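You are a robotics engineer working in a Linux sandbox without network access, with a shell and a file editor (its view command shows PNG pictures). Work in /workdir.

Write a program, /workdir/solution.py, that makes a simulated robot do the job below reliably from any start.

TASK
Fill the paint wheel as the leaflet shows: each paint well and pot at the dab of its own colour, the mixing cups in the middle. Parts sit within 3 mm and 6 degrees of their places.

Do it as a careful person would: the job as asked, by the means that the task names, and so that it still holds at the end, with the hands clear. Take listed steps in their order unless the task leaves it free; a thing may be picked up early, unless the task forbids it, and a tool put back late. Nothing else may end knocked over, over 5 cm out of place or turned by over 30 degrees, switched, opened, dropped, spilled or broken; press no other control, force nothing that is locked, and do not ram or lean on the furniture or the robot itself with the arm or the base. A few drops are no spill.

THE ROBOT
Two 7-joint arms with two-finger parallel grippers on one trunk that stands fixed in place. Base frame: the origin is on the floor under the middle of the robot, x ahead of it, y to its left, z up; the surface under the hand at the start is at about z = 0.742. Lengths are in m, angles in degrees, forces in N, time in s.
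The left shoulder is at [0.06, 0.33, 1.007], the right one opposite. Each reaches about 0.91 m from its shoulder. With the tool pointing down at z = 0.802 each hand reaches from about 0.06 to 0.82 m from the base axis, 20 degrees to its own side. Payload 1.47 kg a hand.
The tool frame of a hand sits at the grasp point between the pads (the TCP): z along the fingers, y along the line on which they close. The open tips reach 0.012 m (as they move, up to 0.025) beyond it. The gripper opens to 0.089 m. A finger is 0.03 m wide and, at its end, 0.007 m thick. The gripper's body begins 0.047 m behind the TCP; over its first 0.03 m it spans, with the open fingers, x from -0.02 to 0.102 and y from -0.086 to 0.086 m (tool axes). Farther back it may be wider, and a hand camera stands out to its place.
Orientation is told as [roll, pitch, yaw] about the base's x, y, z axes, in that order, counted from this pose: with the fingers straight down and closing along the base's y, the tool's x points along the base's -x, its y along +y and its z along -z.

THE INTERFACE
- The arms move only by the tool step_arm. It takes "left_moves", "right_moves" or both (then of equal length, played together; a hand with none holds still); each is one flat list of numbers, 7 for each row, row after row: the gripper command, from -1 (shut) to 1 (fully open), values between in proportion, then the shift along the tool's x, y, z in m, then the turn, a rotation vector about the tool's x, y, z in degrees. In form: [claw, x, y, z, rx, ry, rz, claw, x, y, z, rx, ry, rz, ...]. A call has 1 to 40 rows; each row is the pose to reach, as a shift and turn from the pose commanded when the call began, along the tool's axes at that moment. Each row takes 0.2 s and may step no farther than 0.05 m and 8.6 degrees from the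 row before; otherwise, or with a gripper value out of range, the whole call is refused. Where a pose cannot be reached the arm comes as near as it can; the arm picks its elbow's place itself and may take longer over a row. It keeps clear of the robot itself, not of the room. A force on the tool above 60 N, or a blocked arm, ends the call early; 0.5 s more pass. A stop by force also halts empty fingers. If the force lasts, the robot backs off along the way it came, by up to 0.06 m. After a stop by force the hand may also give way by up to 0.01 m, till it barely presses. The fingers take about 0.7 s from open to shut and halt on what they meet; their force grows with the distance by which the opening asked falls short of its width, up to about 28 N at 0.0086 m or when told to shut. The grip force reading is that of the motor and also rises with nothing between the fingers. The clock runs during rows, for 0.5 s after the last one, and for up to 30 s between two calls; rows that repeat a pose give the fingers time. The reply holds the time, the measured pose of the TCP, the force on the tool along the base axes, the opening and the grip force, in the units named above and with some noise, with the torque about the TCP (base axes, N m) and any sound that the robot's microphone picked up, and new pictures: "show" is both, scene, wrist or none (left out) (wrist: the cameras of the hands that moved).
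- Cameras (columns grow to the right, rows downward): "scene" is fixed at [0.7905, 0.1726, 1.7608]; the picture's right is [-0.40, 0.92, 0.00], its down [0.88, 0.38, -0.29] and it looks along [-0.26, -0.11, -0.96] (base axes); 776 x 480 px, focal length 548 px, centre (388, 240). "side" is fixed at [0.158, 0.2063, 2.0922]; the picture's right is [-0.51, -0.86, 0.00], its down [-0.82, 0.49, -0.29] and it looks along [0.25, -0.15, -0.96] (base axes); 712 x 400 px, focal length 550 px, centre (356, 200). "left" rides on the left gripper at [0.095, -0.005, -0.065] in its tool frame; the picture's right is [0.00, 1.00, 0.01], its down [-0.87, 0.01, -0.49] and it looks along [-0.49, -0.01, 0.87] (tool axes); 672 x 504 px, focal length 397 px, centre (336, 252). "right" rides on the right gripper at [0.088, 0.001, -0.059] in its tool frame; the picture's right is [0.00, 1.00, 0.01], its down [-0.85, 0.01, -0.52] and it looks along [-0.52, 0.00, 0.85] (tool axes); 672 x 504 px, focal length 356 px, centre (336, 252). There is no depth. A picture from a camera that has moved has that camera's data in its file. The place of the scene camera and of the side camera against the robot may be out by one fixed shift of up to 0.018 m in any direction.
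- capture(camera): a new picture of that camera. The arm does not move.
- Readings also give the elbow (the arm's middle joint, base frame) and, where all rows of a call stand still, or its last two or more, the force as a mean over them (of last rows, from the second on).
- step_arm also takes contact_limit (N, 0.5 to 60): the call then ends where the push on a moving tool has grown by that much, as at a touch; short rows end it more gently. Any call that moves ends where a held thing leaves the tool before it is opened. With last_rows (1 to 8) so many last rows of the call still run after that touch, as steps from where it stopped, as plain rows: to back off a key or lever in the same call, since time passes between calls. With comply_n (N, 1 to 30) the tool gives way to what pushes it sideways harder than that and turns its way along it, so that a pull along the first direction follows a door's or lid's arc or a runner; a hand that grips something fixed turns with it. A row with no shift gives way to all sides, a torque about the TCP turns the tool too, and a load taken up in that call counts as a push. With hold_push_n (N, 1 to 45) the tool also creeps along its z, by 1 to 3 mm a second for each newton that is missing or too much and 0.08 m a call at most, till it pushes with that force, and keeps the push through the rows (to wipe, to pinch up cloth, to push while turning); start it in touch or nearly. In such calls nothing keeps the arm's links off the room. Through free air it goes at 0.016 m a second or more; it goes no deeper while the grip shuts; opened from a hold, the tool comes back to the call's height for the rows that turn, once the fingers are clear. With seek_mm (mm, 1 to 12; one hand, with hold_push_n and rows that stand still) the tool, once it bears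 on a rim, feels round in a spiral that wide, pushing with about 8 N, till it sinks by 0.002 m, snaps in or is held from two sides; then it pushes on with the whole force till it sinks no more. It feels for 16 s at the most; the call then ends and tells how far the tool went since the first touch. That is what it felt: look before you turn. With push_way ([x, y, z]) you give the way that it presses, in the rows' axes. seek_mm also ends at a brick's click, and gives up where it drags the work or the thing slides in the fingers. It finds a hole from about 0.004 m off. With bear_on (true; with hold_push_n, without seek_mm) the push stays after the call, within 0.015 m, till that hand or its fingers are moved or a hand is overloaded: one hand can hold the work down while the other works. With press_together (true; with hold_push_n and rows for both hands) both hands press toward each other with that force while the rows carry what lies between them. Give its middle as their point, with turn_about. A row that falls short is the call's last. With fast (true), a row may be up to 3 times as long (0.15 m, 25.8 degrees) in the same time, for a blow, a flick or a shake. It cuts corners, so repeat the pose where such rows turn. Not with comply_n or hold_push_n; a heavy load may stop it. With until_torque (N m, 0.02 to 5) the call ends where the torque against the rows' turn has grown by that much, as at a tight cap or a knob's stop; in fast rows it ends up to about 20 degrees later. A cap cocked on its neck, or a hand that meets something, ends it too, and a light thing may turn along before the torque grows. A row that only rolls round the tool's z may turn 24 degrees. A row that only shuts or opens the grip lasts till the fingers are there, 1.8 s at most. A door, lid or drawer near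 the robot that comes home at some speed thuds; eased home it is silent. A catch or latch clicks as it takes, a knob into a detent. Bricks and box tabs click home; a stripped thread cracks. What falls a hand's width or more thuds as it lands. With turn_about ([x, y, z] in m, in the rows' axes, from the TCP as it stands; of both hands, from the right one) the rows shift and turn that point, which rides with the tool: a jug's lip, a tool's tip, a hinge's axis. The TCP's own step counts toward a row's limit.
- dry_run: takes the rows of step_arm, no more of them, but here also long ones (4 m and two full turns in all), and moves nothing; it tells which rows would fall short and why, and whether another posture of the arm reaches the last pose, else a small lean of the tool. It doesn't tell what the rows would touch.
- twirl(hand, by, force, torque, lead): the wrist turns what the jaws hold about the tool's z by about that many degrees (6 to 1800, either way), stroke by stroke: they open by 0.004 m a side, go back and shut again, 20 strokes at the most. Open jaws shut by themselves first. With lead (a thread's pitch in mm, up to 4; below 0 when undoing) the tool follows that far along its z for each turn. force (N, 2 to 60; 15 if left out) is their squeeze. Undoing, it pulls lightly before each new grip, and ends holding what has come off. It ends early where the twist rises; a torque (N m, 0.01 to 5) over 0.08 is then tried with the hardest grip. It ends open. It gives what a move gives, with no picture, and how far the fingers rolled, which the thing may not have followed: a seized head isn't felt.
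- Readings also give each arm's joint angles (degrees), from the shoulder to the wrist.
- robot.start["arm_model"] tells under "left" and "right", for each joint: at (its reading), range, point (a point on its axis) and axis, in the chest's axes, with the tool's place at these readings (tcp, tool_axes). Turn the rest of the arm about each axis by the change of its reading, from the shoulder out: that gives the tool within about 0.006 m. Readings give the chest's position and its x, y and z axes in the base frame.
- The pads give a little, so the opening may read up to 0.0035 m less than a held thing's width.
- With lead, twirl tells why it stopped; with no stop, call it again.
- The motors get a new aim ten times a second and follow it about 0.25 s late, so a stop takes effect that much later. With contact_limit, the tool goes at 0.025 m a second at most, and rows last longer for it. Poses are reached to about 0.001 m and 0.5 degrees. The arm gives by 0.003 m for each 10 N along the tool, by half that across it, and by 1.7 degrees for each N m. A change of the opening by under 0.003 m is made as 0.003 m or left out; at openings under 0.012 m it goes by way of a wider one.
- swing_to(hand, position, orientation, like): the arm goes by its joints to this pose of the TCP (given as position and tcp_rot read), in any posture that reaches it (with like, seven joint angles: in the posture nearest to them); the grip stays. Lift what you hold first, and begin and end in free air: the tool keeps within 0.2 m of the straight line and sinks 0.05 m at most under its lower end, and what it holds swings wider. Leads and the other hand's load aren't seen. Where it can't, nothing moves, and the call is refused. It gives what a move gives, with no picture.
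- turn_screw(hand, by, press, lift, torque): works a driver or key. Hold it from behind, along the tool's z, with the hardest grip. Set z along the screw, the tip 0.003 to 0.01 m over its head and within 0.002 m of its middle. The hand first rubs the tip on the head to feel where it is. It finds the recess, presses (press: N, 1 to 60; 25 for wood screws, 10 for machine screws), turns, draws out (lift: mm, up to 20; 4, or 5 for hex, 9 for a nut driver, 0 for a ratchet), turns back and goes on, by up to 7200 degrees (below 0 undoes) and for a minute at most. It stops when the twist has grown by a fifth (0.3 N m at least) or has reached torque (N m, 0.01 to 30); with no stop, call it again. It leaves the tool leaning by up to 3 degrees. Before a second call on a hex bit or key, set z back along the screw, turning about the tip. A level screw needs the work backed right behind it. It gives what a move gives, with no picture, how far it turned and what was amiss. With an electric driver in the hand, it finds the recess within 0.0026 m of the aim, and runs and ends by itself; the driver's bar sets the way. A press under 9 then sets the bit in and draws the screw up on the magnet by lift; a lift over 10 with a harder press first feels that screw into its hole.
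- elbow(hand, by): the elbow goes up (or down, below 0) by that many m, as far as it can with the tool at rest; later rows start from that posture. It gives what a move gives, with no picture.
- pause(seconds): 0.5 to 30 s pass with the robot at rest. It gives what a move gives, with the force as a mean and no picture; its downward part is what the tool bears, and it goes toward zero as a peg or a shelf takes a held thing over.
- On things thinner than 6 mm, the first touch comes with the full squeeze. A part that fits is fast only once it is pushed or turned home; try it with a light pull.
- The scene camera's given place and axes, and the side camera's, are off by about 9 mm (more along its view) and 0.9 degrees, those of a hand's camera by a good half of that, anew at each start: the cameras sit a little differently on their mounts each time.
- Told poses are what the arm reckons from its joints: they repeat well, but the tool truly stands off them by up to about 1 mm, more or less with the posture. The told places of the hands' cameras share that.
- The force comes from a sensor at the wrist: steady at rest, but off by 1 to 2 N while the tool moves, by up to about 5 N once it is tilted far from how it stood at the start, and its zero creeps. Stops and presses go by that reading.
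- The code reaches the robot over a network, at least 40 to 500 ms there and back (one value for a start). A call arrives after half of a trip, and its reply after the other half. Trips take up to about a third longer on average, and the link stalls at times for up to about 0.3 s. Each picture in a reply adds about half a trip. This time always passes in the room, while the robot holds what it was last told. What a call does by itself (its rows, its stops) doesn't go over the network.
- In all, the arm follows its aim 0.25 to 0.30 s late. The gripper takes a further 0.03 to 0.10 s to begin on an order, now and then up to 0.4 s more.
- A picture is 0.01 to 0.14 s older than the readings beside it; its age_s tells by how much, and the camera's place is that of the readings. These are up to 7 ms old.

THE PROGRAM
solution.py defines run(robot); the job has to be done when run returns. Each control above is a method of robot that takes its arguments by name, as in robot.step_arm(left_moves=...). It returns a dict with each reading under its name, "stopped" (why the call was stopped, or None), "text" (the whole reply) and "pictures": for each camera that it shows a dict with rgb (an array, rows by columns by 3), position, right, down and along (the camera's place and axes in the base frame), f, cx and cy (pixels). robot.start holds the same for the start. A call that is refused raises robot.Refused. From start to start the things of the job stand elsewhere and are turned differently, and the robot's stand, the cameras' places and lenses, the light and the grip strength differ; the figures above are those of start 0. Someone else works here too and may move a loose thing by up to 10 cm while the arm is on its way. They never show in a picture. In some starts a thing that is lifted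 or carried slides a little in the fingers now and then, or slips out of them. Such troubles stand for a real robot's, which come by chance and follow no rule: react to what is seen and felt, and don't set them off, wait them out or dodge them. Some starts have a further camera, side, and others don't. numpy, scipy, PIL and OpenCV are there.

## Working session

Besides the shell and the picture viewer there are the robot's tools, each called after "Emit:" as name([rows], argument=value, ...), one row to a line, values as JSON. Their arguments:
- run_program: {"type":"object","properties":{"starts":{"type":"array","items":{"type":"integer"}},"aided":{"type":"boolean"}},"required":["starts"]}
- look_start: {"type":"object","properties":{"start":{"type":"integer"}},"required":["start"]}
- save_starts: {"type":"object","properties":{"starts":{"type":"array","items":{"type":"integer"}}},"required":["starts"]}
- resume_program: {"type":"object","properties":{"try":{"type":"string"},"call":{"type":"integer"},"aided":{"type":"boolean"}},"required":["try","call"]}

Start 0 reads:
time: 0.0
left_position: [0.4264, 0.1783, 1.0461]
left_tcp_rot: [0.0, 0.0, -0.1]
left_ft_force: [0.0, 0.0, 0.0]
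left_moment: [0.0, 0.0, 0.0]
left_opening: 0.0889
left_finger_force: 0.1
left_joint angles: [55.7, -18.5, -28.6, 120.2, -9.0, 76.4, -149.6]
left_elbow: [0.0528, 0.3851, 1.2989]
right_position: [0.4222, -0.1912, 1.0377]
right_tcp_rot: [0.0, -0.1, -0.1]
right_ft_force: [0.0, 0.0, 0.0]
right_moment: [0.0, 0.0, 0.0]
right_opening: 0.0889
right_finger_force: 0.2
right_joint angles: [46.8, -19.3, -22.1, 123.2, -7.4, 74.8, -152.2]
right_elbow: [0.039, -0.3809, 1.2999]
chest position: [-0.0001, 0.0001, 1.0072]
chest axes: [[1.0, -0.0004, 0.0], [0.0004, 1.0, 0.0], [0.0, 0.0, 1.0]]
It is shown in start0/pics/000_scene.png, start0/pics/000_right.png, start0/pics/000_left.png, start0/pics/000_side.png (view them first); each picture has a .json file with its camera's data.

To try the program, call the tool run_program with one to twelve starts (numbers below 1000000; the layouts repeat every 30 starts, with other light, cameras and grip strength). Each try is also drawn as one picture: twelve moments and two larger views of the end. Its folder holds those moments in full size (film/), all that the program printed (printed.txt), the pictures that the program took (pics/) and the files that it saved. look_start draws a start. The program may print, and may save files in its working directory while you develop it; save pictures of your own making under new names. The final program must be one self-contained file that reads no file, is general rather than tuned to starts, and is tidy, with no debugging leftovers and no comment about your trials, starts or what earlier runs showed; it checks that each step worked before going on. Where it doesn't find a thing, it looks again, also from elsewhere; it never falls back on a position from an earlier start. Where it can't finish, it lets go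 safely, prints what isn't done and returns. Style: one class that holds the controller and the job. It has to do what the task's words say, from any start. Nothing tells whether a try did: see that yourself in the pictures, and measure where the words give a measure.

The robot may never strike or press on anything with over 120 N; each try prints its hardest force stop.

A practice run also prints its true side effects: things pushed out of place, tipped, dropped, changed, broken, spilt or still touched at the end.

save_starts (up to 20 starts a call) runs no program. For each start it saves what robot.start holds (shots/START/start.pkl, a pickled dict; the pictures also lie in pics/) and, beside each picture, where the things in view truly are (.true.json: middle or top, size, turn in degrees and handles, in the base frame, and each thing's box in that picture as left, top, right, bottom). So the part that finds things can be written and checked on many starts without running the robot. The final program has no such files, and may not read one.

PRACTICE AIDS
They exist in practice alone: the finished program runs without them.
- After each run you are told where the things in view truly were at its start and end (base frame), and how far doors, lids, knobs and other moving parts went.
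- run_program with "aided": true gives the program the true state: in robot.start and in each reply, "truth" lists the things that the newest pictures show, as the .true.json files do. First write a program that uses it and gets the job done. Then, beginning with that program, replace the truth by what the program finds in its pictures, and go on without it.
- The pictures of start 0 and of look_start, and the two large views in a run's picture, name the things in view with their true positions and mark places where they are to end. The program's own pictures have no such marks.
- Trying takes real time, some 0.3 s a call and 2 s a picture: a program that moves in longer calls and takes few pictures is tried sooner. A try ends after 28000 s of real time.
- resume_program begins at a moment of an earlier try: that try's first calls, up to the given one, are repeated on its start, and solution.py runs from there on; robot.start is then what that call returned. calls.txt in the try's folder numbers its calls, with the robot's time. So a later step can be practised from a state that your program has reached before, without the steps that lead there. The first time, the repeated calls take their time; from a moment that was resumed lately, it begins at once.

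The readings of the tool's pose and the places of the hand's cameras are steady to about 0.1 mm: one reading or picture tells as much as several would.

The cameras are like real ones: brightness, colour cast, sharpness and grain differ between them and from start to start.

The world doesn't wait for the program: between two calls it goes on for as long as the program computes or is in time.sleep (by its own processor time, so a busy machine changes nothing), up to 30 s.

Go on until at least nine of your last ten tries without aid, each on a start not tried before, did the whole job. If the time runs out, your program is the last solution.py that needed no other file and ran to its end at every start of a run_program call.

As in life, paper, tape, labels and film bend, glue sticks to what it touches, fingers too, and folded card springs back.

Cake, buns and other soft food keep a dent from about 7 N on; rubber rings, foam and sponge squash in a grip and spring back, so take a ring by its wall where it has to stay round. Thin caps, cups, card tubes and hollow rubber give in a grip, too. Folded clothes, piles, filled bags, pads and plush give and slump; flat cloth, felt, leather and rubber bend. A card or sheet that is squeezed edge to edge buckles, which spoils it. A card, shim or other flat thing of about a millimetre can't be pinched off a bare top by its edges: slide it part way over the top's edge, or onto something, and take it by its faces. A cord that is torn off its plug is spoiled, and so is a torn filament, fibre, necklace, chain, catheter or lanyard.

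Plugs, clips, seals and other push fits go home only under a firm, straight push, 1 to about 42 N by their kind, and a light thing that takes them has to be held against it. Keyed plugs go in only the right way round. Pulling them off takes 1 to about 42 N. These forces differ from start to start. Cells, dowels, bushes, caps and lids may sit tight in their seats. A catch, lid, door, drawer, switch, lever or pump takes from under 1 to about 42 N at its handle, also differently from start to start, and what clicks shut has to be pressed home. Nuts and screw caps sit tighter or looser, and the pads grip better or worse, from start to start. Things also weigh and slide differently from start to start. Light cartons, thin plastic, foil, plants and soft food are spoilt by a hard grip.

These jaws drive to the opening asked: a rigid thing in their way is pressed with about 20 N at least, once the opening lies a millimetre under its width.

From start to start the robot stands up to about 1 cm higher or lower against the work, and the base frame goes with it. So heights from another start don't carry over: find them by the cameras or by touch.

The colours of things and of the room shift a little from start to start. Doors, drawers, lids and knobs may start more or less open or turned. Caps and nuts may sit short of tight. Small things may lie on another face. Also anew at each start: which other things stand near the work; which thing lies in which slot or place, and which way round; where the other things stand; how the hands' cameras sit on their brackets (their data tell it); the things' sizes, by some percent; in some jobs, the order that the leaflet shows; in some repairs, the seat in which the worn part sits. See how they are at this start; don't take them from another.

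```bash
cd /workdir; ls -laR . | head -50; cat start0/pics/*.json; nproc; python3 -V; python3 -c "import cv2, scipy, numpy; print(cv2.__version__, scipy.__version__, numpy.__version__)"
```

```text
.:
total 16
drwxr-xr-x  4 agent agent 4096 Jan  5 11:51 .
drwxr-xr-x 22 root  root  4096 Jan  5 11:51 ..
drwxr-xr-x  2 agent agent 4096 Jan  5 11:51 pics
drwxr-xr-x  3 agent agent 4096 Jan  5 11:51 start0

./pics:
total 8
drwxr-xr-x 2 agent agent 4096 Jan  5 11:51 .
drwxr-xr-x 4 agent agent 4096 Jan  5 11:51 ..

./start0:
total 12
drwxr-xr-x 3 agent agent 4096 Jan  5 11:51 .
drwxr-xr-x 4 agent agent 4096 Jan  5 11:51 ..
drwxr-xr-x 2 agent agent 4096 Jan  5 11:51 pics

./start0/pics:
total 1932
drwxr-xr-x 2 agent agent   4096 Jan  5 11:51 .
drwxr-xr-x 3 agent agent   4096 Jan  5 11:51 ..
-rw-r--r-- 1 agent agent    194 Jan  1  1970 000_left.json
-rw-r--r-- 1 agent agent 491292 Jan  1  1970 000_left.png
-rw-r--r-- 1 agent agent    198 Jan  1  1970 000_right.json
-rw-r--r-- 1 agent agent 413043 Jan  1  1970 000_right.png
-rw-r--r-- 1 agent agent    198 Jan  1  1970 000_scene.json
-rw-r--r-- 1 agent agent 626947 Jan  1  1970 000_scene.png
-rw-r--r-- 1 agent agent    198 Jan  1  1970 000_side.json
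-rw-r--r-- 1 agent agent 415445 Jan  1  1970 000_side.png
{"position": [0.3316, 0.1731, 1.1109], "right": [0.001, 1.0, -0.0087], "down": [0.8712, 0.0035, 0.4911], "along": [0.4911, -0.008, -0.8711], "f": 397.4, "cx": 336.0, "cy": 252.0, "age_s": 0.048}{"position": [0.3351, -0.1895, 1.0983], "right": [-0.0011, 1.0, -0.0049], "down": [0.8503, 0.0035, 0.5262], "along": [0.5262, -0.0036, -0.8503], "f": 356.2, "cx": 336.0, "cy": 252.0, "age_s": 0.046}{"position": [0.7905, 0.1726, 1.7608], "right": [-0.3952, 0.9186, 0.0], "down": [0.8796, 0.3785, -0.2881], "along": [-0.2646, -0.1139, -0.9576], "f": 547.6, "cx": 388.0, "cy": 240.0, "age_s": 0.076}{"position": [0.158, 0.2063, 2.0922], "right": [-0.5105, -0.8599, 0.0], "down": [-0.8217, 0.4879, -0.2945], "along": [0.2532, -0.1504, -0.9556], "f": 549.5, "cx": 356.0, "cy": 200.0, "age_s": 0.073}2
Python 3.13.15
4.12.0 1.16.1 2.3.5
```

View /workdir/start0/pics/000_scene.png

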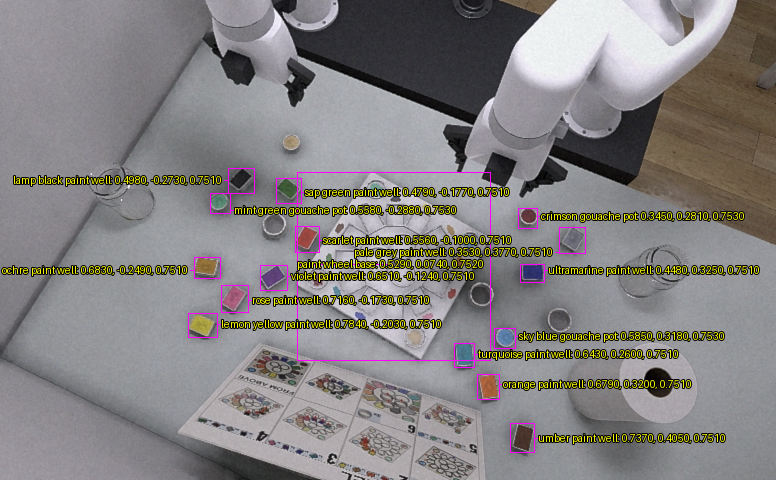

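View /workdir/start0/pics/000_right.png

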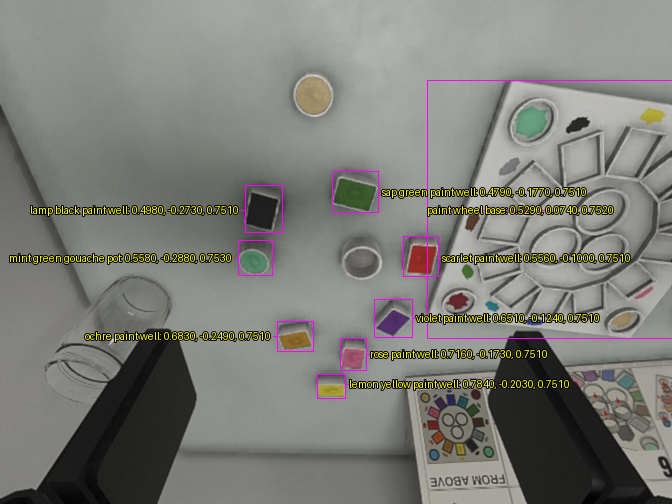

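View /workdir/start0/pics/000_left.png

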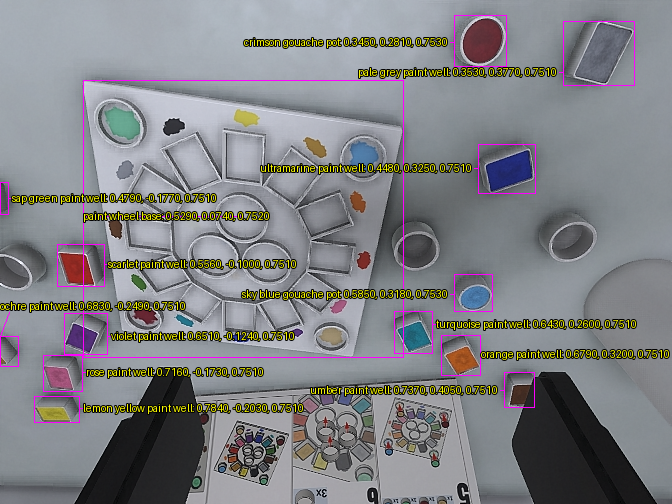

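View /workdir/start0/pics/000_side.png

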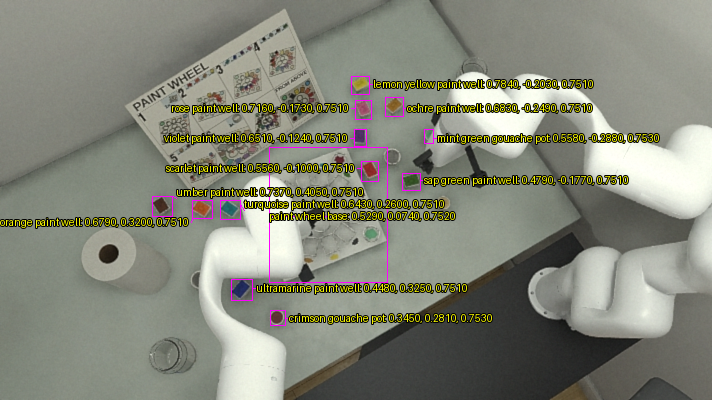

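Emit:
save_starts(starts=[0,1,2,3,4,5,6,7,8,9,10,11,12,13,14,15,16,17,18,19])

```text
shots/0: start.pkl, pics/000_scene.true.json, pics/000_right.true.json, pics/000_left.true.json, pics/000_side.true.json
shots/1: start.pkl, pics/000_scene.true.json, pics/000_right.true.json, pics/000_left.true.json, pics/000_side.true.json
shots/2: start.pkl, pics/000_scene.true.json, pics/000_right.true.json, pics/000_left.true.json, pics/000_side.true.json
shots/3: start.pkl, pics/000_scene.true.json, pics/000_right.true.json, pics/000_left.true.json, pics/000_side.true.json
shots/4: start.pkl, pics/000_scene.true.json, pics/000_right.true.json, pics/000_left.true.json, pics/000_side.true.json
shots/5: start.pkl, pics/000_scene.true.json, pics/000_right.true.json, pics/000_left.true.json, pics/000_side.true.json
shots/6: start.pkl, pics/000_scene.true.json, pics/000_right.true.json, pics/000_left.true.json, pics/000_side.true.json
shots/7: start.pkl, pics/000_scene.true.json, pics/000_right.true.json, pics/000_left.true.json, pics/000_side.true.json
shots/8: start.pkl, pics/000_scene.true.json, pics/000_right.true.json, pics/000_left.true.json, pics/000_side.true.json
shots/9: start.pkl, pics/000_scene.true.json, pics/000_right.true.json, pics/000_left.true.json, pics/000_side.true.json
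shots/10: start.pkl, pics/000_scene.true.json, pics/000_right.true.json, pics/000_left.true.json, pics/000_side.true.json
shots/11: start.pkl, pics/000_scene.true.json, pics/000_right.true.json, pics/000_left.true.json, pics/000_side.true.json
shots/12: start.pkl, pics/000_scene.true.json, pics/000_right.true.json, pics/000_left.true.json, pics/000_side.true.json
shots/13: start.pkl, pics/000_scene.true.json, pics/000_right.true.json, pics/000_left.true.json, pics/000_side.true.json
shots/14: start.pkl, pics/000_scene.true.json, pics/000_right.true.json, pics/000_left.true.json, pics/000_side.true.json
shots/15: start.pkl, pics/000_scene.true.json, pics/000_right.true.json, pics/000_left.true.json, pics/000_side.true.json
shots/16: start.pkl, pics/000_scene.true.json, pics/000_right.true.json, pics/000_left.true.json, pics/000_side.true.json
shots/17: start.pkl, pics/000_scene.true.json, pics/000_right.true.json, pics/000_left.true.json, pics/000_side.true.json
shots/18: start.pkl, pics/000_scene.true.json, pics/000_right.true.json, pics/000_left.true.json, pics/000_side.true.json
shots/19: start.pkl, pics/000_scene.true.json, pics/000_right.true.json, pics/000_left.true.json, pics/000_side.true.json
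```

```bash
cd /workdir; ls shots/0 shots/0/pics; python3 -c "
import json
for c in ['scene','left','right','side']:
    d=json.load(open('shots/0/pics/000_%s.true.json'%c))
    print(c, type(d))
    if isinstance(d,dict):
        for k,v in d.items():
            if isinstance(v,list):
                for x in v: print('  ',k,x)
            else: print(k,v)
    else:
        for x in d: print(x)
"; python3 -c "
import pickle
d=pickle.load(open('shots/0/start.pkl','rb'))
for k,v in d.items():
    if k=='pictures':
        for c,p in v.items(): print(c,{a:(b if a!='rgb' else (b.shape,b.dtype)) for a,b in p.items()})
    else: print(k,':',v)
"
```

```text
shots/0:
pics
start.pkl

shots/0/pics:
000_left.json
000_left.png
000_left.true.json
000_right.json
000_right.png
000_right.true.json
000_scene.json
000_scene.png
000_scene.true.json
000_side.json
000_side.png
000_side.true.json
scene <class 'dict'>
time_s 0.0
   things {'name': 'paint wheel base', 'centre': [0.529, 0.074, 0.752], 'size': [0.274, 0.274, 0.019], 'yaw': 82.0, 'tilt': 0, 'foot_top_z': [0.742, 0.761], 'box': [297, 172, 490, 360]}
   things {'name': 'lemon yellow paint well', 'centre': [0.784, -0.203, 0.751], 'size': [0.041, 0.03, 0.018], 'yaw': 91.0, 'tilt': 0, 'foot_top_z': [0.742, 0.76], 'box': [188, 313, 217, 337]}
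   things {'name': 'ochre paint well', 'centre': [0.683, -0.249, 0.751], 'size': [0.041, 0.03, 0.018], 'yaw': -76.0, 'tilt': 0, 'foot_top_z': [0.742, 0.76], 'box': [194, 257, 220, 278]}
   things {'name': 'orange paint well', 'centre': [0.679, 0.32, 0.751], 'size': [0.041, 0.03, 0.018], 'yaw': -149.0, 'tilt': 0, 'foot_top_z': [0.742, 0.76], 'box': [477, 374, 499, 399]}
   things {'name': 'scarlet paint well', 'centre': [0.556, -0.1, 0.751], 'size': [0.041, 0.03, 0.018], 'yaw': -4.0, 'tilt': 0, 'foot_top_z': [0.742, 0.76], 'box': [295, 226, 319, 252]}
   things {'name': 'rose paint well', 'centre': [0.716, -0.173, 0.751], 'size': [0.041, 0.03, 0.018], 'yaw': 174.0, 'tilt': 0, 'foot_top_z': [0.742, 0.76], 'box': [221, 285, 248, 312]}
   things {'name': 'violet paint well', 'centre': [0.651, -0.124, 0.751], 'size': [0.041, 0.03, 0.018], 'yaw': 148.0, 'tilt': 0, 'foot_top_z': [0.742, 0.76], 'box': [260, 265, 287, 290]}
   things {'name': 'ultramarine paint well', 'centre': [0.448, 0.325, 0.751], 'size': [0.041, 0.03, 0.018], 'yaw': 112.0, 'tilt': 0, 'foot_top_z': [0.742, 0.76], 'box': [520, 264, 544, 282]}
   things {'name': 'turquoise paint well', 'centre': [0.643, 0.26, 0.751], 'size': [0.041, 0.03, 0.018], 'yaw': -153.0, 'tilt': 0, 'foot_top_z': [0.742, 0.76], 'box': [454, 343, 474, 367]}
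   things {'name': 'sap green paint well', 'centre': [0.479, -0.177, 0.751], 'size': [0.041, 0.03, 0.018], 'yaw': 75.0, 'tilt': 0, 'foot_top_z': [0.742, 0.76], 'box': [276, 178, 301, 203]}
   things {'name': 'umber paint well', 'centre': [0.737, 0.405, 0.751], 'size': [0.041, 0.03, 0.018], 'yaw': 5.0, 'tilt': 0, 'foot_top_z': [0.742, 0.76], 'box': [510, 423, 534, 452]}
   things {'name': 'pale grey paint well', 'centre': [0.353, 0.377, 0.751], 'size': [0.041, 0.03, 0.018], 'yaw': 168.0, 'tilt': 0, 'foot_top_z': [0.742, 0.76], 'box': [559, 227, 585, 253]}
   things {'name': 'lamp black paint well', 'centre': [0.498, -0.273, 0.751], 'size': [0.041, 0.03, 0.018], 'yaw': 164.0, 'tilt': 0, 'foot_top_z': [0.742, 0.76], 'box': [228, 168, 254, 193]}
   things {'name': 'sky blue gouache pot', 'centre': [0.585, 0.318, 0.753], 'size': [0.034, 0.034, 0.021], 'yaw': -74.0, 'tilt': 0, 'foot_top_z': [0.742, 0.763], 'box': [494, 328, 515, 348]}
   things {'name': 'mint green gouache pot', 'centre': [0.558, -0.288, 0.753], 'size': [0.034, 0.034, 0.021], 'yaw': -154.0, 'tilt': 0, 'foot_top_z': [0.742, 0.763], 'box': [210, 193, 230, 213]}
   things {'name': 'crimson gouache pot', 'centre': [0.345, 0.281, 0.753], 'size': [0.034, 0.034, 0.021], 'yaw': -55.0, 'tilt': 0, 'foot_top_z': [0.742, 0.763], 'box': [518, 208, 537, 228]}
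left <class 'dict'>
time_s 0.0
   things {'name': 'paint wheel base', 'centre': [0.529, 0.074, 0.752], 'size': [0.274, 0.274, 0.019], 'yaw': 82.0, 'tilt': 0, 'foot_top_z': [0.742, 0.761], 'box': [83, 80, 403, 357]}
   things {'name': 'lemon yellow paint well', 'centre': [0.784, -0.203, 0.751], 'size': [0.041, 0.03, 0.018], 'yaw': 91.0, 'tilt': 0, 'foot_top_z': [0.742, 0.76], 'box': [34, 396, 79, 422]}
   things {'name': 'ochre paint well', 'centre': [0.683, -0.249, 0.751], 'size': [0.041, 0.03, 0.018], 'yaw': -76.0, 'tilt': 0, 'foot_top_z': [0.742, 0.76], 'box': [0, 336, 18, 366]}
   things {'name': 'orange paint well', 'centre': [0.679, 0.32, 0.751], 'size': [0.041, 0.03, 0.018], 'yaw': -149.0, 'tilt': 0, 'foot_top_z': [0.742, 0.76], 'box': [441, 335, 480, 375]}
   things {'name': 'scarlet paint well', 'centre': [0.556, -0.1, 0.751], 'size': [0.041, 0.03, 0.018], 'yaw': -4.0, 'tilt': 0, 'foot_top_z': [0.742, 0.76], 'box': [57, 244, 104, 286]}
   things {'name': 'rose paint well', 'centre': [0.716, -0.173, 0.751], 'size': [0.041, 0.03, 0.018], 'yaw': 174.0, 'tilt': 0, 'foot_top_z': [0.742, 0.76], 'box': [43, 355, 82, 391]}
   things {'name': 'violet paint well', 'centre': [0.651, -0.124, 0.751], 'size': [0.041, 0.03, 0.018], 'yaw': 148.0, 'tilt': 0, 'foot_top_z': [0.742, 0.76], 'box': [64, 313, 107, 354]}
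   things {'name': 'ultramarine paint well', 'centre': [0.448, 0.325, 0.751], 'size': [0.041, 0.03, 0.018], 'yaw': 112.0, 'tilt': 0, 'foot_top_z': [0.742, 0.76], 'box': [478, 144, 535, 193]}
   things {'name': 'turquoise paint well', 'centre': [0.643, 0.26, 0.751], 'size': [0.041, 0.03, 0.018], 'yaw': -153.0, 'tilt': 0, 'foot_top_z': [0.742, 0.76], 'box': [394, 311, 432, 353]}
   things {'name': 'sap green paint well', 'centre': [0.479, -0.177, 0.751], 'size': [0.041, 0.03, 0.018], 'yaw': 75.0, 'tilt': 0, 'foot_top_z': [0.742, 0.76], 'box': [0, 182, 8, 214]}
   things {'name': 'umber paint well', 'centre': [0.737, 0.405, 0.751], 'size': [0.041, 0.03, 0.018], 'yaw': 5.0, 'tilt': 0, 'foot_top_z': [0.742, 0.76], 'box': [504, 372, 534, 407]}
   things {'name': 'pale grey paint well', 'centre': [0.353, 0.377, 0.751], 'size': [0.041, 0.03, 0.018], 'yaw': 168.0, 'tilt': 0, 'foot_top_z': [0.742, 0.76], 'box': [563, 21, 634, 85]}
   things {'name': 'lamp black paint well', 'centre': [0.498, -0.273, 0.751], 'size': [0.041, 0.03, 0.018], 'yaw': 164.0, 'tilt': 0, 'foot_top_z': [0.742, 0.76]}
   things {'name': 'sky blue gouache pot', 'centre': [0.585, 0.318, 0.753], 'size': [0.034, 0.034, 0.021], 'yaw': -74.0, 'tilt': 0, 'foot_top_z': [0.742, 0.763], 'box': [454, 274, 492, 311]}
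   things {'name': 'mint green gouache pot', 'centre': [0.558, -0.288, 0.753], 'size': [0.034, 0.034, 0.021], 'yaw': -154.0, 'tilt': 0, 'foot_top_z': [0.742, 0.763]}
   things {'name': 'crimson gouache pot', 'centre': [0.345, 0.281, 0.753], 'size': [0.034, 0.034, 0.021], 'yaw': -55.0, 'tilt': 0, 'foot_top_z': [0.742, 0.763], 'box': [454, 15, 506, 66]}
right <class 'dict'>
time_s 0.0
   things {'name': 'paint wheel base', 'centre': [0.529, 0.074, 0.752], 'size': [0.274, 0.274, 0.019], 'yaw': 82.0, 'tilt': 0, 'foot_top_z': [0.742, 0.761], 'box': [427, 80, 672, 338]}
   things {'name': 'lemon yellow paint well', 'centre': [0.784, -0.203, 0.751], 'size': [0.041, 0.03, 0.018], 'yaw': 91.0, 'tilt': 0, 'foot_top_z': [0.742, 0.76], 'box': [317, 374, 345, 398]}
   things {'name': 'ochre paint well', 'centre': [0.683, -0.249, 0.751], 'size': [0.041, 0.03, 0.018], 'yaw': -76.0, 'tilt': 0, 'foot_top_z': [0.742, 0.76], 'box': [277, 321, 313, 351]}
   things {'name': 'orange paint well', 'centre': [0.679, 0.32, 0.751], 'size': [0.041, 0.03, 0.018], 'yaw': -149.0, 'tilt': 0, 'foot_top_z': [0.742, 0.76]}
   things {'name': 'scarlet paint well', 'centre': [0.556, -0.1, 0.751], 'size': [0.041, 0.03, 0.018], 'yaw': -4.0, 'tilt': 0, 'foot_top_z': [0.742, 0.76], 'box': [403, 236, 438, 276]}
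   things {'name': 'rose paint well', 'centre': [0.716, -0.173, 0.751], 'size': [0.041, 0.03, 0.018], 'yaw': 174.0, 'tilt': 0, 'foot_top_z': [0.742, 0.76], 'box': [340, 338, 366, 370]}
   things {'name': 'violet paint well', 'centre': [0.651, -0.124, 0.751], 'size': [0.041, 0.03, 0.018], 'yaw': 148.0, 'tilt': 0, 'foot_top_z': [0.742, 0.76], 'box': [374, 299, 412, 337]}
   things {'name': 'ultramarine paint well', 'centre': [0.448, 0.325, 0.751], 'size': [0.041, 0.03, 0.018], 'yaw': 112.0, 'tilt': 0, 'foot_top_z': [0.742, 0.76]}
   things {'name': 'turquoise paint well', 'centre': [0.643, 0.26, 0.751], 'size': [0.041, 0.03, 0.018], 'yaw': -153.0, 'tilt': 0, 'foot_top_z': [0.742, 0.76]}
   things {'name': 'sap green paint well', 'centre': [0.479, -0.177, 0.751], 'size': [0.041, 0.03, 0.018], 'yaw': 75.0, 'tilt': 0, 'foot_top_z': [0.742, 0.76], 'box': [332, 171, 378, 212]}
   things {'name': 'umber paint well', 'centre': [0.737, 0.405, 0.751], 'size': [0.041, 0.03, 0.018], 'yaw': 5.0, 'tilt': 0, 'foot_top_z': [0.742, 0.76]}
   things {'name': 'pale grey paint well', 'centre': [0.353, 0.377, 0.751], 'size': [0.041, 0.03, 0.018], 'yaw': 168.0, 'tilt': 0, 'foot_top_z': [0.742, 0.76]}
   things {'name': 'lamp black paint well', 'centre': [0.498, -0.273, 0.751], 'size': [0.041, 0.03, 0.018], 'yaw': 164.0, 'tilt': 0, 'foot_top_z': [0.742, 0.76], 'box': [245, 185, 282, 232]}
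   things {'name': 'sky blue gouache pot', 'centre': [0.585, 0.318, 0.753], 'size': [0.034, 0.034, 0.021], 'yaw': -74.0, 'tilt': 0, 'foot_top_z': [0.742, 0.763]}
   things {'name': 'mint green gouache pot', 'centre': [0.558, -0.288, 0.753], 'size': [0.034, 0.034, 0.021], 'yaw': -154.0, 'tilt': 0, 'foot_top_z': [0.742, 0.763], 'box': [238, 240, 272, 275]}
   things {'name': 'crimson gouache pot', 'centre': [0.345, 0.281, 0.753], 'size': [0.034, 0.034, 0.021], 'yaw': -55.0, 'tilt': 0, 'foot_top_z': [0.742, 0.763]}
side <class 'dict'>
time_s 0.0
   things {'name': 'paint wheel base', 'centre': [0.529, 0.074, 0.752], 'size': [0.274, 0.274, 0.019], 'yaw': 82.0, 'tilt': 0, 'foot_top_z': [0.742, 0.761], 'box': [269, 147, 387, 282]}
   things {'name': 'lemon yellow paint well', 'centre': [0.784, -0.203, 0.751], 'size': [0.041, 0.03, 0.018], 'yaw': 91.0, 'tilt': 0, 'foot_top_z': [0.742, 0.76], 'box': [351, 76, 369, 94]}
   things {'name': 'ochre paint well', 'centre': [0.683, -0.249, 0.751], 'size': [0.041, 0.03, 0.018], 'yaw': -76.0, 'tilt': 0, 'foot_top_z': [0.742, 0.76], 'box': [385, 97, 403, 116]}
   things {'name': 'orange paint well', 'centre': [0.679, 0.32, 0.751], 'size': [0.041, 0.03, 0.018], 'yaw': -149.0, 'tilt': 0, 'foot_top_z': [0.742, 0.76], 'box': [192, 200, 212, 218]}
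   things {'name': 'scarlet paint well', 'centre': [0.556, -0.1, 0.751], 'size': [0.041, 0.03, 0.018], 'yaw': -4.0, 'tilt': 0, 'foot_top_z': [0.742, 0.76], 'box': [361, 161, 378, 181]}
   things {'name': 'rose paint well', 'centre': [0.716, -0.173, 0.751], 'size': [0.041, 0.03, 0.018], 'yaw': 174.0, 'tilt': 0, 'foot_top_z': [0.742, 0.76], 'box': [355, 100, 371, 119]}
   things {'name': 'violet paint well', 'centre': [0.651, -0.124, 0.751], 'size': [0.041, 0.03, 0.018], 'yaw': 148.0, 'tilt': 0, 'foot_top_z': [0.742, 0.76], 'box': [354, 129, 366, 146]}
   things {'name': 'ultramarine paint well', 'centre': [0.448, 0.325, 0.751], 'size': [0.041, 0.03, 0.018], 'yaw': 112.0, 'tilt': 0, 'foot_top_z': [0.742, 0.76], 'box': [231, 279, 252, 300]}
   things {'name': 'turquoise paint well', 'centre': [0.643, 0.26, 0.751], 'size': [0.041, 0.03, 0.018], 'yaw': -153.0, 'tilt': 0, 'foot_top_z': [0.742, 0.76], 'box': [220, 200, 240, 219]}
   things {'name': 'sap green paint well', 'centre': [0.479, -0.177, 0.751], 'size': [0.041, 0.03, 0.018], 'yaw': 75.0, 'tilt': 0, 'foot_top_z': [0.742, 0.76], 'box': [402, 173, 420, 190]}
   things {'name': 'umber paint well', 'centre': [0.737, 0.405, 0.751], 'size': [0.041, 0.03, 0.018], 'yaw': 5.0, 'tilt': 0, 'foot_top_z': [0.742, 0.76], 'box': [152, 196, 172, 216]}
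   things {'name': 'pale grey paint well', 'centre': [0.353, 0.377, 0.751], 'size': [0.041, 0.03, 0.018], 'yaw': 168.0, 'tilt': 0, 'foot_top_z': [0.742, 0.76]}
   things {'name': 'lamp black paint well', 'centre': [0.498, -0.273, 0.751], 'size': [0.041, 0.03, 0.018], 'yaw': 164.0, 'tilt': 0, 'foot_top_z': [0.742, 0.76]}
   things {'name': 'sky blue gouache pot', 'centre': [0.585, 0.318, 0.753], 'size': [0.034, 0.034, 0.021], 'yaw': -74.0, 'tilt': 0, 'foot_top_z': [0.742, 0.763]}
   things {'name': 'mint green gouache pot', 'centre': [0.558, -0.288, 0.753], 'size': [0.034, 0.034, 0.021], 'yaw': -154.0, 'tilt': 0, 'foot_top_z': [0.742, 0.763], 'box': [424, 129, 433, 143]}
   things {'name': 'crimson gouache pot', 'centre': [0.345, 0.281, 0.753], 'size': [0.034, 0.034, 0.021], 'yaw': -55.0, 'tilt': 0, 'foot_top_z': [0.742, 0.763], 'box': [270, 310, 285, 325]}
stopped : None
text : time: 0.0
left_position: [0.4264, 0.1783, 1.0461]
left_tcp_rot: [0.0, 0.0, -0.1]
left_ft_force: [0.0, 0.0, 0.0]
left_moment: [0.0, 0.0, 0.0]
left_opening: 0.0889
left_finger_force: 0.1
left_joint angles: [55.7, -18.5, -28.6, 120.2, -9.0, 76.4, -149.6]
left_elbow: [0.0528, 0.3851, 1.2989]
right_position: [0.4222, -0.1912, 1.0377]
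right_tcp_rot: [0.0, -0.1, -0.1]
right_ft_force: [0.0, 0.0, 0.0]
right_moment: [0.0, 0.0, 0.0]
right_opening: 0.0889
right_finger_force: 0.2
right_joint angles: [46.8, -19.3, -22.1, 123.2, -7.4, 74.8, -152.2]
right_elbow: [0.039, -0.3809, 1.2999]
chest position: [-0.0001, 0.0001, 1.0072]
chest axes: [[1.0, -0.0004, 0.0], [0.0004, 1.0, 0.0], [0.0, 0.0, 1.0]]
time : 0.0
left_position : [0.4264, 0.1783, 1.0461]
left_tcp_rot : [0.0, 0.0, -0.1]
left_ft_force : [0.0, 0.0, 0.0]
left_moment : [0.0, 0.0, 0.0]
left_opening : 0.0889
left_finger_force : 0.1
left_joint angles : [55.7, -18.5, -28.6, 120.2, -9.0, 76.4, -149.6]
left_elbow : [0.0528, 0.3851, 1.2989]
right_position : [0.4222, -0.1912, 1.0377]
right_tcp_rot : [0.0, -0.1, -0.1]
right_ft_force : [0.0, 0.0, 0.0]
right_moment : [0.0, 0.0, 0.0]
right_opening : 0.0889
right_finger_force : 0.2
right_joint angles : [46.8, -19.3, -22.1, 123.2, -7.4, 74.8, -152.2]
right_elbow : [0.039, -0.3809, 1.2999]
chest position : [-0.0001, 0.0001, 1.0072]
chest axes : [[1.0, -0.0004, 0.0], [0.0004, 1.0, 0.0], [0.0, 0.0, 1.0]]
scene {'position': array([0.7905, 0.1726, 1.7608]), 'right': array([-0.3952,  0.9186,  0.    ]), 'down': array([ 0.8796,  0.3785, -0.2881]), 'along': array([-0.2646, -0.1139, -0.9576]), 'f': 547.6, 'cx': 388.0, 'cy': 240.0, 'age_s': 0.076, 'rgb': ((480, 776, 3), dtype('uint8'))}
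right {'position': array([ 0.3351, -0.1895,  1.0983]), 'right': array([-0.0011,  1.    , -0.0049]), 'down': array([0.8503, 0.0035, 0.5262]), 'along': array([ 0.5262, -0.0036, -0.8503]), 'f': 356.2, 'cx': 336.0, 'cy': 252.0, 'age_s': 0.046, 'rgb': ((504, 672, 3), dtype('uint8'))}
left {'position': array([0.3316, 0.1731, 1.1109]), 'right': array([ 0.001 ,  1.    , -0.0087]), 'down': array([0.8712, 0.0035, 0.4911]), 'along': array([ 0.4911, -0.008 , -0.8711]), 'f': 397.4, 'cx': 336.0, 'cy': 252.0, 'age_s': 0.048, 'rgb': ((504, 672, 3), dtype('uint8'))}
side {'position': array([0.158 , 0.2063, 2.0922]), 'right': array([-0.5105, -0.8599,  0.    ]), 'down': array([-0.8217,  0.4879, -0.2945]), 'along': array([ 0.2532, -0.1504, -0.9556]), 'f': 549.5, 'cx': 356.0, 'cy': 200.0, 'age_s': 0.073, 'rgb': ((400, 712, 3), dtype('uint8'))}
arm_model : {'left': {'at': [55.69, -18.53, -28.57, 120.23, -8.96, 76.37, -149.56], 'range': [[-175.0, 175.0], [-116.0, 118.0], [-175.0, 175.0], [-3.0, 181.0], [-175.0, 175.0], [-95.0, 178.0], [-175.0, 175.0]], 'point': [[0.06, 0.33, 0.0], [0.06, 0.33, 0.0], [0.0075, 0.4069, 0.2778], [0.0529, 0.3849, 0.2925], [0.3613, 0.2171, 0.2859], [0.3613, 0.2171, 0.2859], [0.4267, 0.1785, 0.1889]], 'axis': [[0.0, 0.0, -1.0], [0.826, 0.5637, 0.0], [0.1791, -0.2625, -0.9482], [0.4699, 0.8696, -0.1519], [-0.837, 0.4936, 0.2362], [0.5078, 0.8615, -0.0007], [0.0008, 0.0003, 1.0]], 'slides': [False, False, False, False, False, False, False], 'tcp': [0.4266, 0.1785, 0.0391], 'tool_axes': [[-1.0, 0.0014, 0.0008], [0.0014, 1.0, -0.0003], [-0.0008, -0.0003, -1.0]]}, 'right': {'at': [46.8, -19.32, -22.14, 123.22, -7.42, 74.84, -152.22], 'range': [[-175.0, 175.0], [-116.0, 118.0], [-175.0, 175.0], [-3.0, 181.0], [-175.0, 175.0], [-95.0, 178.0], [-175.0, 175.0]], 'point': [[0.06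, -0.33, 0.0], [0.06, -0.33, 0.0], [-0.0064, -0.4007, 0.2765], [0.0395, -0.3808, 0.2926], [0.3545, -0.2264, 0.2776], [0.3545, -0.2264, 0.2776], [0.4219, -0.191, 0.1806]], 'axis': [[0.0, 0.0, 1.0], [-0.729, 0.6845, 0.0], [-0.2265, -0.2412, 0.9437], [-0.4317, 0.8933, 0.1247], [0.8545, 0.4493, -0.2605], [-0.4654, 0.8851, 0.0], [0.001, 0.0005, -1.0]], 'slides': [False, False, False, False, False, False, False], 'tcp': [0.422, -0.1909, 0.0308], 'tool_axes': [[-1.0, 0.0007, -0.001], [0.0007, 1.0, 0.0005], [0.001, 0.0005, -1.0]]}}
```

Emit:
save_starts(starts=[20,21,22,23,24,25,26,27,28,29])

```text
shots/20: start.pkl, pics/000_scene.true.json, pics/000_right.true.json, pics/000_left.true.json, pics/000_side.true.json
shots/21: start.pkl, pics/000_scene.true.json, pics/000_right.true.json, pics/000_left.true.json, pics/000_side.true.json
shots/22: start.pkl, pics/000_scene.true.json, pics/000_right.true.json, pics/000_left.true.json, pics/000_side.true.json
shots/23: start.pkl, pics/000_scene.true.json, pics/000_right.true.json, pics/000_left.true.json, pics/000_side.true.json
shots/24: start.pkl, pics/000_scene.true.json, pics/000_right.true.json, pics/000_left.true.json, pics/000_side.true.json
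shots/25: start.pkl, pics/000_scene.true.json, pics/000_right.true.json, pics/000_left.true.json, pics/000_side.true.json
shots/26: start.pkl, pics/000_scene.true.json, pics/000_right.true.json, pics/000_left.true.json, pics/000_side.true.json
shots/27: start.pkl, pics/000_scene.true.json, pics/000_right.true.json, pics/000_left.true.json, pics/000_side.true.json
shots/28: start.pkl, pics/000_scene.true.json, pics/000_right.true.json, pics/000_left.true.json, pics/000_side.true.json
shots/29: start.pkl, pics/000_scene.true.json, pics/000_right.true.json, pics/000_left.true.json, pics/000_side.true.json
```

```bash
cd /workdir; mkdir -p dev view; cat > dev/mont.py <<'E'
import sys,cv2,numpy as np
def mont(files,out,cols,scale=1.0):
    ims=[cv2.imread(f) if isinstance(f,str) else f for f in files]
    ims=[cv2.resize(i,None,fx=scale,fy=scale,interpolation=cv2.INTER_AREA if scale<1 else cv2.INTER_CUBIC) for i in ims]
    h=max(i.shape[0] for i in ims);w=max(i.shape[1] for i in ims)
    rows=(len(ims)+cols-1)//cols
    M=np.zeros((rows*h,cols*w,3),np.uint8)
    for k,i in enumerate(ims):
        M[k//cols*h:k//cols*h+i.shape[0],k%cols*w:k%cols*w+i.shape[1]]=i
    cv2.imwrite(out,M)
if __name__=='__main__':
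    mont(sys.argv[4:],sys.argv[1],int(sys.argv[2]),float(sys.argv[3]))
E
python3 dev/mont.py view/a.png 2 1 shots/{1,2,3,4,5,6}/pics/000_scene.png
python3 - <<'E'
import json,pickle,glob,numpy as np
for s in range(30):
    T={}
    for f in glob.glob(f'/workdir/shots/{s}/pics/*.true.json'):
        for t in json.load(open(f))['things']: T[t['name']]=t
    d=pickle.load(open(f'/workdir/shots/{s}/start.pkl','rb'))
    b=T['paint wheel base']
    w=[t for n,t in T.items() if 'well' in n]; p=[t for n,t in T.items() if 'pot' in n]
    print(s,len(T),b['centre'],b['size'],b['yaw'],b['foot_top_z'],w[0]['size'],p[0]['size'],{c:(v['f'],v['rgb'].shape[:2]) for c,v in d['pictures'].items()}, [n for n in T if 'well' not in n and 'base' not in n and 'pot' not in n], max(t['tilt'] for t in T.values()))
    C=np.array([t['centre'] for t in w+p]); print('    ',C.min(0),C.max(0), d['left_position'],d['right_position'])
E
```

```text
0 16 [0.529, 0.074, 0.752] [0.274, 0.274, 0.019] 82.0 [0.742, 0.761] [0.041, 0.03, 0.018] [0.034, 0.034, 0.021] {'scene': (547.6, (480, 776)), 'right': (356.2, (504, 672)), 'left': (397.4, (504, 672)), 'side': (549.5, (400, 712))} [] 0
     [ 0.345 -0.288  0.751] [0.784 0.405 0.753] [0.4264, 0.1783, 1.0461] [0.4222, -0.1912, 1.0377]
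1 16 [0.624, 0.028, 0.752] [0.266, 0.266, 0.019] -86.0 [0.742, 0.761] [0.039, 0.03, 0.018] [0.033, 0.033, 0.021] {'scene': (659.2, (480, 776)), 'right': (364.7, (504, 672)), 'left': (410.3, (504, 672)), 'side': (381.1, (400, 712))} [] 0
     [ 0.4   -0.368  0.751] [0.855 0.392 0.753] [0.4209, 0.1922, 1.0339] [0.4247, -0.1835, 1.0228]
2 16 [0.687, 0.067, 0.749] [0.252, 0.252, 0.018] -65.0 [0.74, 0.758] [0.037, 0.028, 0.017] [0.032, 0.032, 0.02] {'scene': (578.0, (480, 776)), 'right': (383.9, (504, 672)), 'left': (388.4, (504, 672)), 'side': (404.6, (400, 712))} [] 0
     [ 0.381 -0.286  0.748] [0.917 0.373 0.75 ] [0.4209, 0.1923, 1.0777] [0.5255, -0.3083, 1.012]
3 16 [0.594, -0.018, 0.755] [0.257, 0.257, 0.018] -95.0 [0.746, 0.765] [0.038, 0.029, 0.017] [0.032, 0.032, 0.02] {'scene': (525.6, (480, 776)), 'right': (390.6, (504, 672)), 'left': (411.8, (504, 672)), 'side': (488.3, (400, 712))} [] 0
     [ 0.393 -0.435  0.755] [0.807 0.341 0.756] [0.4108, 0.2138, 1.0488] [0.4225, -0.1878, 1.0168]
4 16 [0.676, 0.022, 0.751] [0.288, 0.288, 0.02] -85.0 [0.741, 0.761] [0.043, 0.032, 0.019] [0.036, 0.036, 0.022] {'scene': (458.5, (480, 776)), 'right': (416.4, (504, 672)), 'left': (431.1, (504, 672)), 'side': (449.4, (400, 712))} [] 0
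     [ 0.46  -0.387  0.751] [0.869 0.382 0.752] [0.4438, 0.1293, 1.0364] [0.4746, -0.3453, 1.0433]
5 16 [0.671, -0.034, 0.75] [0.271, 0.271, 0.019] -113.0 [0.74, 0.759] [0.04, 0.03, 0.018] [0.034, 0.034, 0.021] {'scene': (461.9, (480, 776)), 'right': (435.2, (504, 672)), 'left': (418.3, (504, 672)), 'side': (549.5, (400, 712))} [] 0
     [ 0.499 -0.385  0.749] [0.905 0.366 0.751] [0.454, 0.0914, 1.0086] [0.3805, -0.2639, 1.0837]
6 16 [0.602, -0.032, 0.742] [0.267, 0.267, 0.019] 73.0 [0.733, 0.752] [0.04, 0.03, 0.018] [0.034, 0.034, 0.021] {'scene': (616.5, (480, 776)), 'right': (362.1, (504, 672)), 'left': (432.5, (504, 672)), 'side': (549.5, (400, 712))} [] 0
     [ 0.439 -0.369  0.742] [0.84  0.28  0.743] [0.4645, 0.2627, 1.0097] [0.4405, -0.1416, 1.0273]
7 16 [0.671, 0.075, 0.748] [0.277, 0.277, 0.02] -105.0 [0.738, 0.758] [0.041, 0.031, 0.018] [0.035, 0.035, 0.022] {'scene': (659.4, (480, 776)), 'right': (357.4, (504, 672)), 'left': (383.2, (504, 672)), 'side': (475.0, (400, 712))} [] 0
     [ 0.456 -0.329  0.747] [0.82  0.43  0.749] [0.4051, 0.2241, 1.0809] [0.4309, -0.169, 1.0295]
8 16 [0.718, -0.041, 0.742] [0.259, 0.259, 0.018] -100.0 [0.733, 0.751] [0.038, 0.029, 0.017] [0.033, 0.033, 0.02] {'scene': (397.6, (480, 776)), 'right': (434.0, (504, 672)), 'left': (398.9, (504, 672)), 'side': (345.2, (400, 712))} [] 0
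     [ 0.396 -0.507  0.742] [0.923 0.34  0.743] [0.6015, 0.2522, 0.9963] [0.4473, -0.121, 1.0206]
9 16 [0.616, -0.048, 0.758] [0.253, 0.253, 0.018] -97.0 [0.749, 0.767] [0.037, 0.028, 0.017] [0.032, 0.032, 0.02] {'scene': (659.4, (480, 776)), 'right': (400.2, (504, 672)), 'left': (437.5, (504, 672)), 'side': (465.4, (400, 712))} [] 0
     [ 0.392 -0.5    0.757] [0.761 0.301 0.759] [0.462, 0.0262, 1.0209] [0.4419, -0.3936, 0.9884]
10 16 [0.647, -0.023, 0.74] [0.288, 0.288, 0.02] -103.0 [0.73, 0.75] [0.043, 0.032, 0.019] [0.036, 0.036, 0.022] {'scene': (658.6, (480, 776)), 'right': (381.9, (504, 672)), 'left': (365.4, (504, 672)), 'side': (456.5, (400, 712))} [] 0
     [ 0.372 -0.387  0.74 ] [0.86  0.355 0.741] [0.4387, 0.147, 1.0482] [0.4242, -0.1847, 1.0325]
11 16 [0.678, -0.049, 0.75] [0.29, 0.29, 0.02] -80.0 [0.74, 0.76] [0.043, 0.032, 0.019] [0.036, 0.036, 0.023] {'scene': (650.8, (480, 776)), 'right': (448.4, (504, 672)), 'left': (356.6, (504, 672)), 'side': (438.1, (400, 712))} [] 0
     [ 0.412 -0.467  0.75 ] [0.868 0.316 0.751] [0.4126, 0.2099, 1.0316] [0.4784, -0.1095, 0.9897]
12 16 [0.673, -0.082, 0.752] [0.251, 0.251, 0.018] -96.0 [0.744, 0.761] [0.037, 0.028, 0.017] [0.032, 0.032, 0.019] {'scene': (491.7, (480, 776)), 'right': (399.4, (504, 672)), 'left': (385.4, (504, 672)), 'side': (549.5, (400, 712))} [] 0
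     [ 0.393 -0.46   0.752] [0.865 0.297 0.753] [0.3883, 0.0493, 1.0599] [0.3806, -0.3653, 1.0718]
13 16 [0.668, 0.11, 0.75] [0.288, 0.288, 0.02] -85.0 [0.74, 0.76] [0.043, 0.032, 0.019] [0.036, 0.036, 0.022] {'scene': (506.8, (480, 776)), 'right': (360.5, (504, 672)), 'left': (402.4, (504, 672)), 'side': (421.6, (400, 712))} [] 0
     [ 0.376 -0.214  0.749] [0.795 0.5   0.751] [0.4508, 0.1949, 1.0604] [0.4592, -0.2293, 0.9784]
14 16 [0.629, 0.073, 0.759] [0.282, 0.282, 0.02] -88.0 [0.749, 0.769] [0.042, 0.031, 0.019] [0.036, 0.036, 0.022] {'scene': (658.5, (480, 776)), 'right': (402.6, (504, 672)), 'left': (415.3, (504, 672)), 'side': (398.1, (400, 712))} [] 0
     [ 0.361 -0.326  0.759] [0.807 0.433 0.76 ] [0.4369, 0.1532, 1.0572] [0.4259, -0.181, 1.0201]
15 16 [0.691, -0.008, 0.741] [0.287, 0.287, 0.02] -75.0 [0.731, 0.751] [0.043, 0.032, 0.019] [0.036, 0.036, 0.022] {'scene': (452.8, (480, 776)), 'right': (366.4, (504, 672)), 'left': (422.8, (504, 672)), 'side': (454.9, (400, 712))} [] 0
     [ 0.482 -0.388  0.741] [0.858 0.327 0.742] [0.4207, 0.1929, 1.0719] [0.547, -0.2226, 0.9784]
16 16 [0.701, -0.106, 0.754] [0.285, 0.285, 0.02] -93.0 [0.744, 0.764] [0.042, 0.032, 0.019] [0.036, 0.036, 0.022] {'scene': (492.7, (480, 776)), 'right': (391.0, (504, 672)), 'left': (398.1, (504, 672)), 'side': (549.5, (400, 712))} [] 0
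     [ 0.424 -0.463  0.754] [0.821 0.243 0.755] [0.4135, 0.2078, 1.0668] [0.3657, -0.1394, 1.092]
17 16 [0.679, -0.132, 0.75] [0.283, 0.283, 0.02] -102.0 [0.74, 0.76] [0.042, 0.031, 0.019] [0.036, 0.036, 0.022] {'scene': (486.7, (480, 776)), 'right': (392.4, (504, 672)), 'left': (358.9, (504, 672)), 'side': (379.8, (400, 712))} [] 0
     [ 0.436 -0.498  0.749] [0.9   0.217 0.751] [0.4424, 0.1359, 1.0489] [0.3993, -0.2341, 1.0865]
18 16 [0.668, -0.058, 0.754] [0.255, 0.255, 0.018] -93.0 [0.745, 0.763] [0.038, 0.028, 0.017] [0.032, 0.032, 0.02] {'scene': (448.2, (480, 776)), 'right': (408.1, (504, 672)), 'left': (418.5, (504, 672)), 'side': (549.5, (400, 712))} [] 0
     [ 0.393 -0.487  0.754] [0.799 0.284 0.755] [0.4625, -0.0057, 0.9828] [0.3628, -0.4161, 1.0921]
19 16 [0.653, 0.149, 0.748] [0.273, 0.273, 0.019] -82.0 [0.738, 0.757] [0.04, 0.03, 0.018] [0.034, 0.034, 0.021] {'scene': (503.5, (480, 776)), 'right': (373.1, (504, 672)), 'left': (410.3, (504, 672)), 'side': (549.5, (400, 712))} [] 0
     [ 0.382 -0.269  0.747] [0.883 0.495 0.749] [0.3807, 0.2631, 1.0611] [0.4573, -0.069, 1.0418]
20 16 [0.687, 0.104, 0.74] [0.269, 0.269, 0.019] -89.0 [0.731, 0.75] [0.04, 0.03, 0.018] [0.034, 0.034, 0.021] {'scene': (560.5, (480, 776)), 'right': (438.6, (504, 672)), 'left': (401.6, (504, 672)), 'side': (424.8, (400, 712))} [] 0
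     [ 0.433 -0.265  0.74 ] [0.883 0.423 0.741] [0.4556, 0.2782, 0.9904] [0.45, -0.1079, 0.9708]
21 16 [0.675, -0.089, 0.751] [0.274, 0.274, 0.019] -76.0 [0.741, 0.76] [0.041, 0.03, 0.018] [0.034, 0.034, 0.021] {'scene': (574.3, (480, 776)), 'right': (381.1, (504, 672)), 'left': (427.9, (504, 672)), 'side': (456.6, (400, 712))} [] 0
     [ 0.472 -0.508  0.75 ] [0.912 0.289 0.752] [0.4284, 0.1757, 1.0373] [0.3882, -0.2518, 1.0825]
22 16 [0.702, -0.152, 0.745] [0.264, 0.264, 0.019] -109.0 [0.736, 0.754] [0.039, 0.029, 0.018] [0.033, 0.033, 0.021] {'scene': (521.0, (480, 776)), 'right': (397.6, (504, 672)), 'left': (368.9, (504, 672)), 'side': (549.5, (400, 712))} [] 0
     [ 0.373 -0.492  0.744] [0.801 0.235 0.746] [0.4452, 0.1259, 1.0225] [0.4985, -0.3457, 1.0514]
23 16 [0.697, 0.044, 0.759] [0.278, 0.278, 0.02] -98.0 [0.75, 0.769] [0.041, 0.031, 0.019] [0.035, 0.035, 0.022] {'scene': (575.6, (480, 776)), 'right': (425.2, (504, 672)), 'left': (414.5, (504, 672)), 'side': (458.1, (400, 712))} [] 0
     [ 0.4   -0.416  0.759] [0.877 0.387 0.761] [0.3956, 0.2397, 1.0717] [0.4347, -0.1586, 1.068]
24 16 [0.665, -0.152, 0.742] [0.271, 0.271, 0.019] -99.0 [0.732, 0.751] [0.04, 0.03, 0.018] [0.034, 0.034, 0.021] {'scene': (588.2, (480, 776)), 'right': (361.6, (504, 672)), 'left': (422.3, (504, 672)), 'side': (549.5, (400, 712))} [] 0
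     [ 0.43  -0.531  0.741] [0.833 0.213 0.743] [0.5312, 0.5413, 0.9708] [0.4211, -0.4508, 1.0357]
25 16 [0.666, 0.017, 0.741] [0.275, 0.275, 0.019] -80.0 [0.732, 0.751] [0.041, 0.031, 0.018] [0.035, 0.035, 0.021] {'scene': (564.3, (480, 776)), 'right': (369.5, (504, 672)), 'left': (412.2, (504, 672)), 'side': (475.8, (400, 712))} [] 0
     [ 0.403 -0.379  0.741] [0.807 0.322 0.742] [0.4557, 0.1797, 1.0027] [0.4209, -0.1924, 1.0736]
26 16 [0.678, -0.036, 0.742] [0.258, 0.258, 0.018] -93.0 [0.733, 0.751] [0.038, 0.029, 0.017] [0.032, 0.032, 0.02] {'scene': (630.6, (480, 776)), 'right': (444.8, (504, 672)), 'left': (366.1, (504, 672)), 'side': (473.5, (400, 712))} [] 0
     [ 0.452 -0.451  0.741] [0.8   0.322 0.743] [0.3928, 0.2448, 1.0798] [0.5578, -0.2209, 0.9746]
27 16 [0.674, -0.049, 0.741] [0.264, 0.264, 0.019] -76.0 [0.732, 0.751] [0.039, 0.029, 0.018] [0.033, 0.033, 0.021] {'scene': (388.9, (480, 776)), 'right': (431.1, (504, 672)), 'left': (375.0, (504, 672)), 'side': (436.9, (400, 712))} [] 0
     [ 0.512 -0.407  0.741] [0.818 0.331 0.742] [0.4295, 0.1715, 1.0388] [0.4414, -0.2136, 1.0141]
28 16 [0.616, -0.002, 0.75] [0.25, 0.25, 0.018] -90.0 [0.741, 0.759] [0.037, 0.028, 0.017] [0.031, 0.031, 0.019] {'scene': (531.6, (480, 776)), 'right': (399.2, (504, 672)), 'left': (443.3, (504, 672)), 'side': (356.7, (400, 712))} [] 0
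     [ 0.384 -0.344  0.75 ] [0.846 0.369 0.751] [0.4167, 0.2011, 1.0884] [0.4018, -0.2295, 1.0662]
29 16 [0.692, -0.077, 0.744] [0.272, 0.272, 0.019] -100.0 [0.735, 0.754] [0.04, 0.03, 0.018] [0.034, 0.034, 0.021] {'scene': (659.4, (480, 776)), 'right': (384.1, (504, 672)), 'left': (405.3, (504, 672)), 'side': (412.7, (400, 712))} [] 0
     [ 0.447 -0.52   0.744] [0.854 0.328 0.745] [0.463, 0.0129, 1.0582] [0.3966, -0.2963, 1.0498]
```

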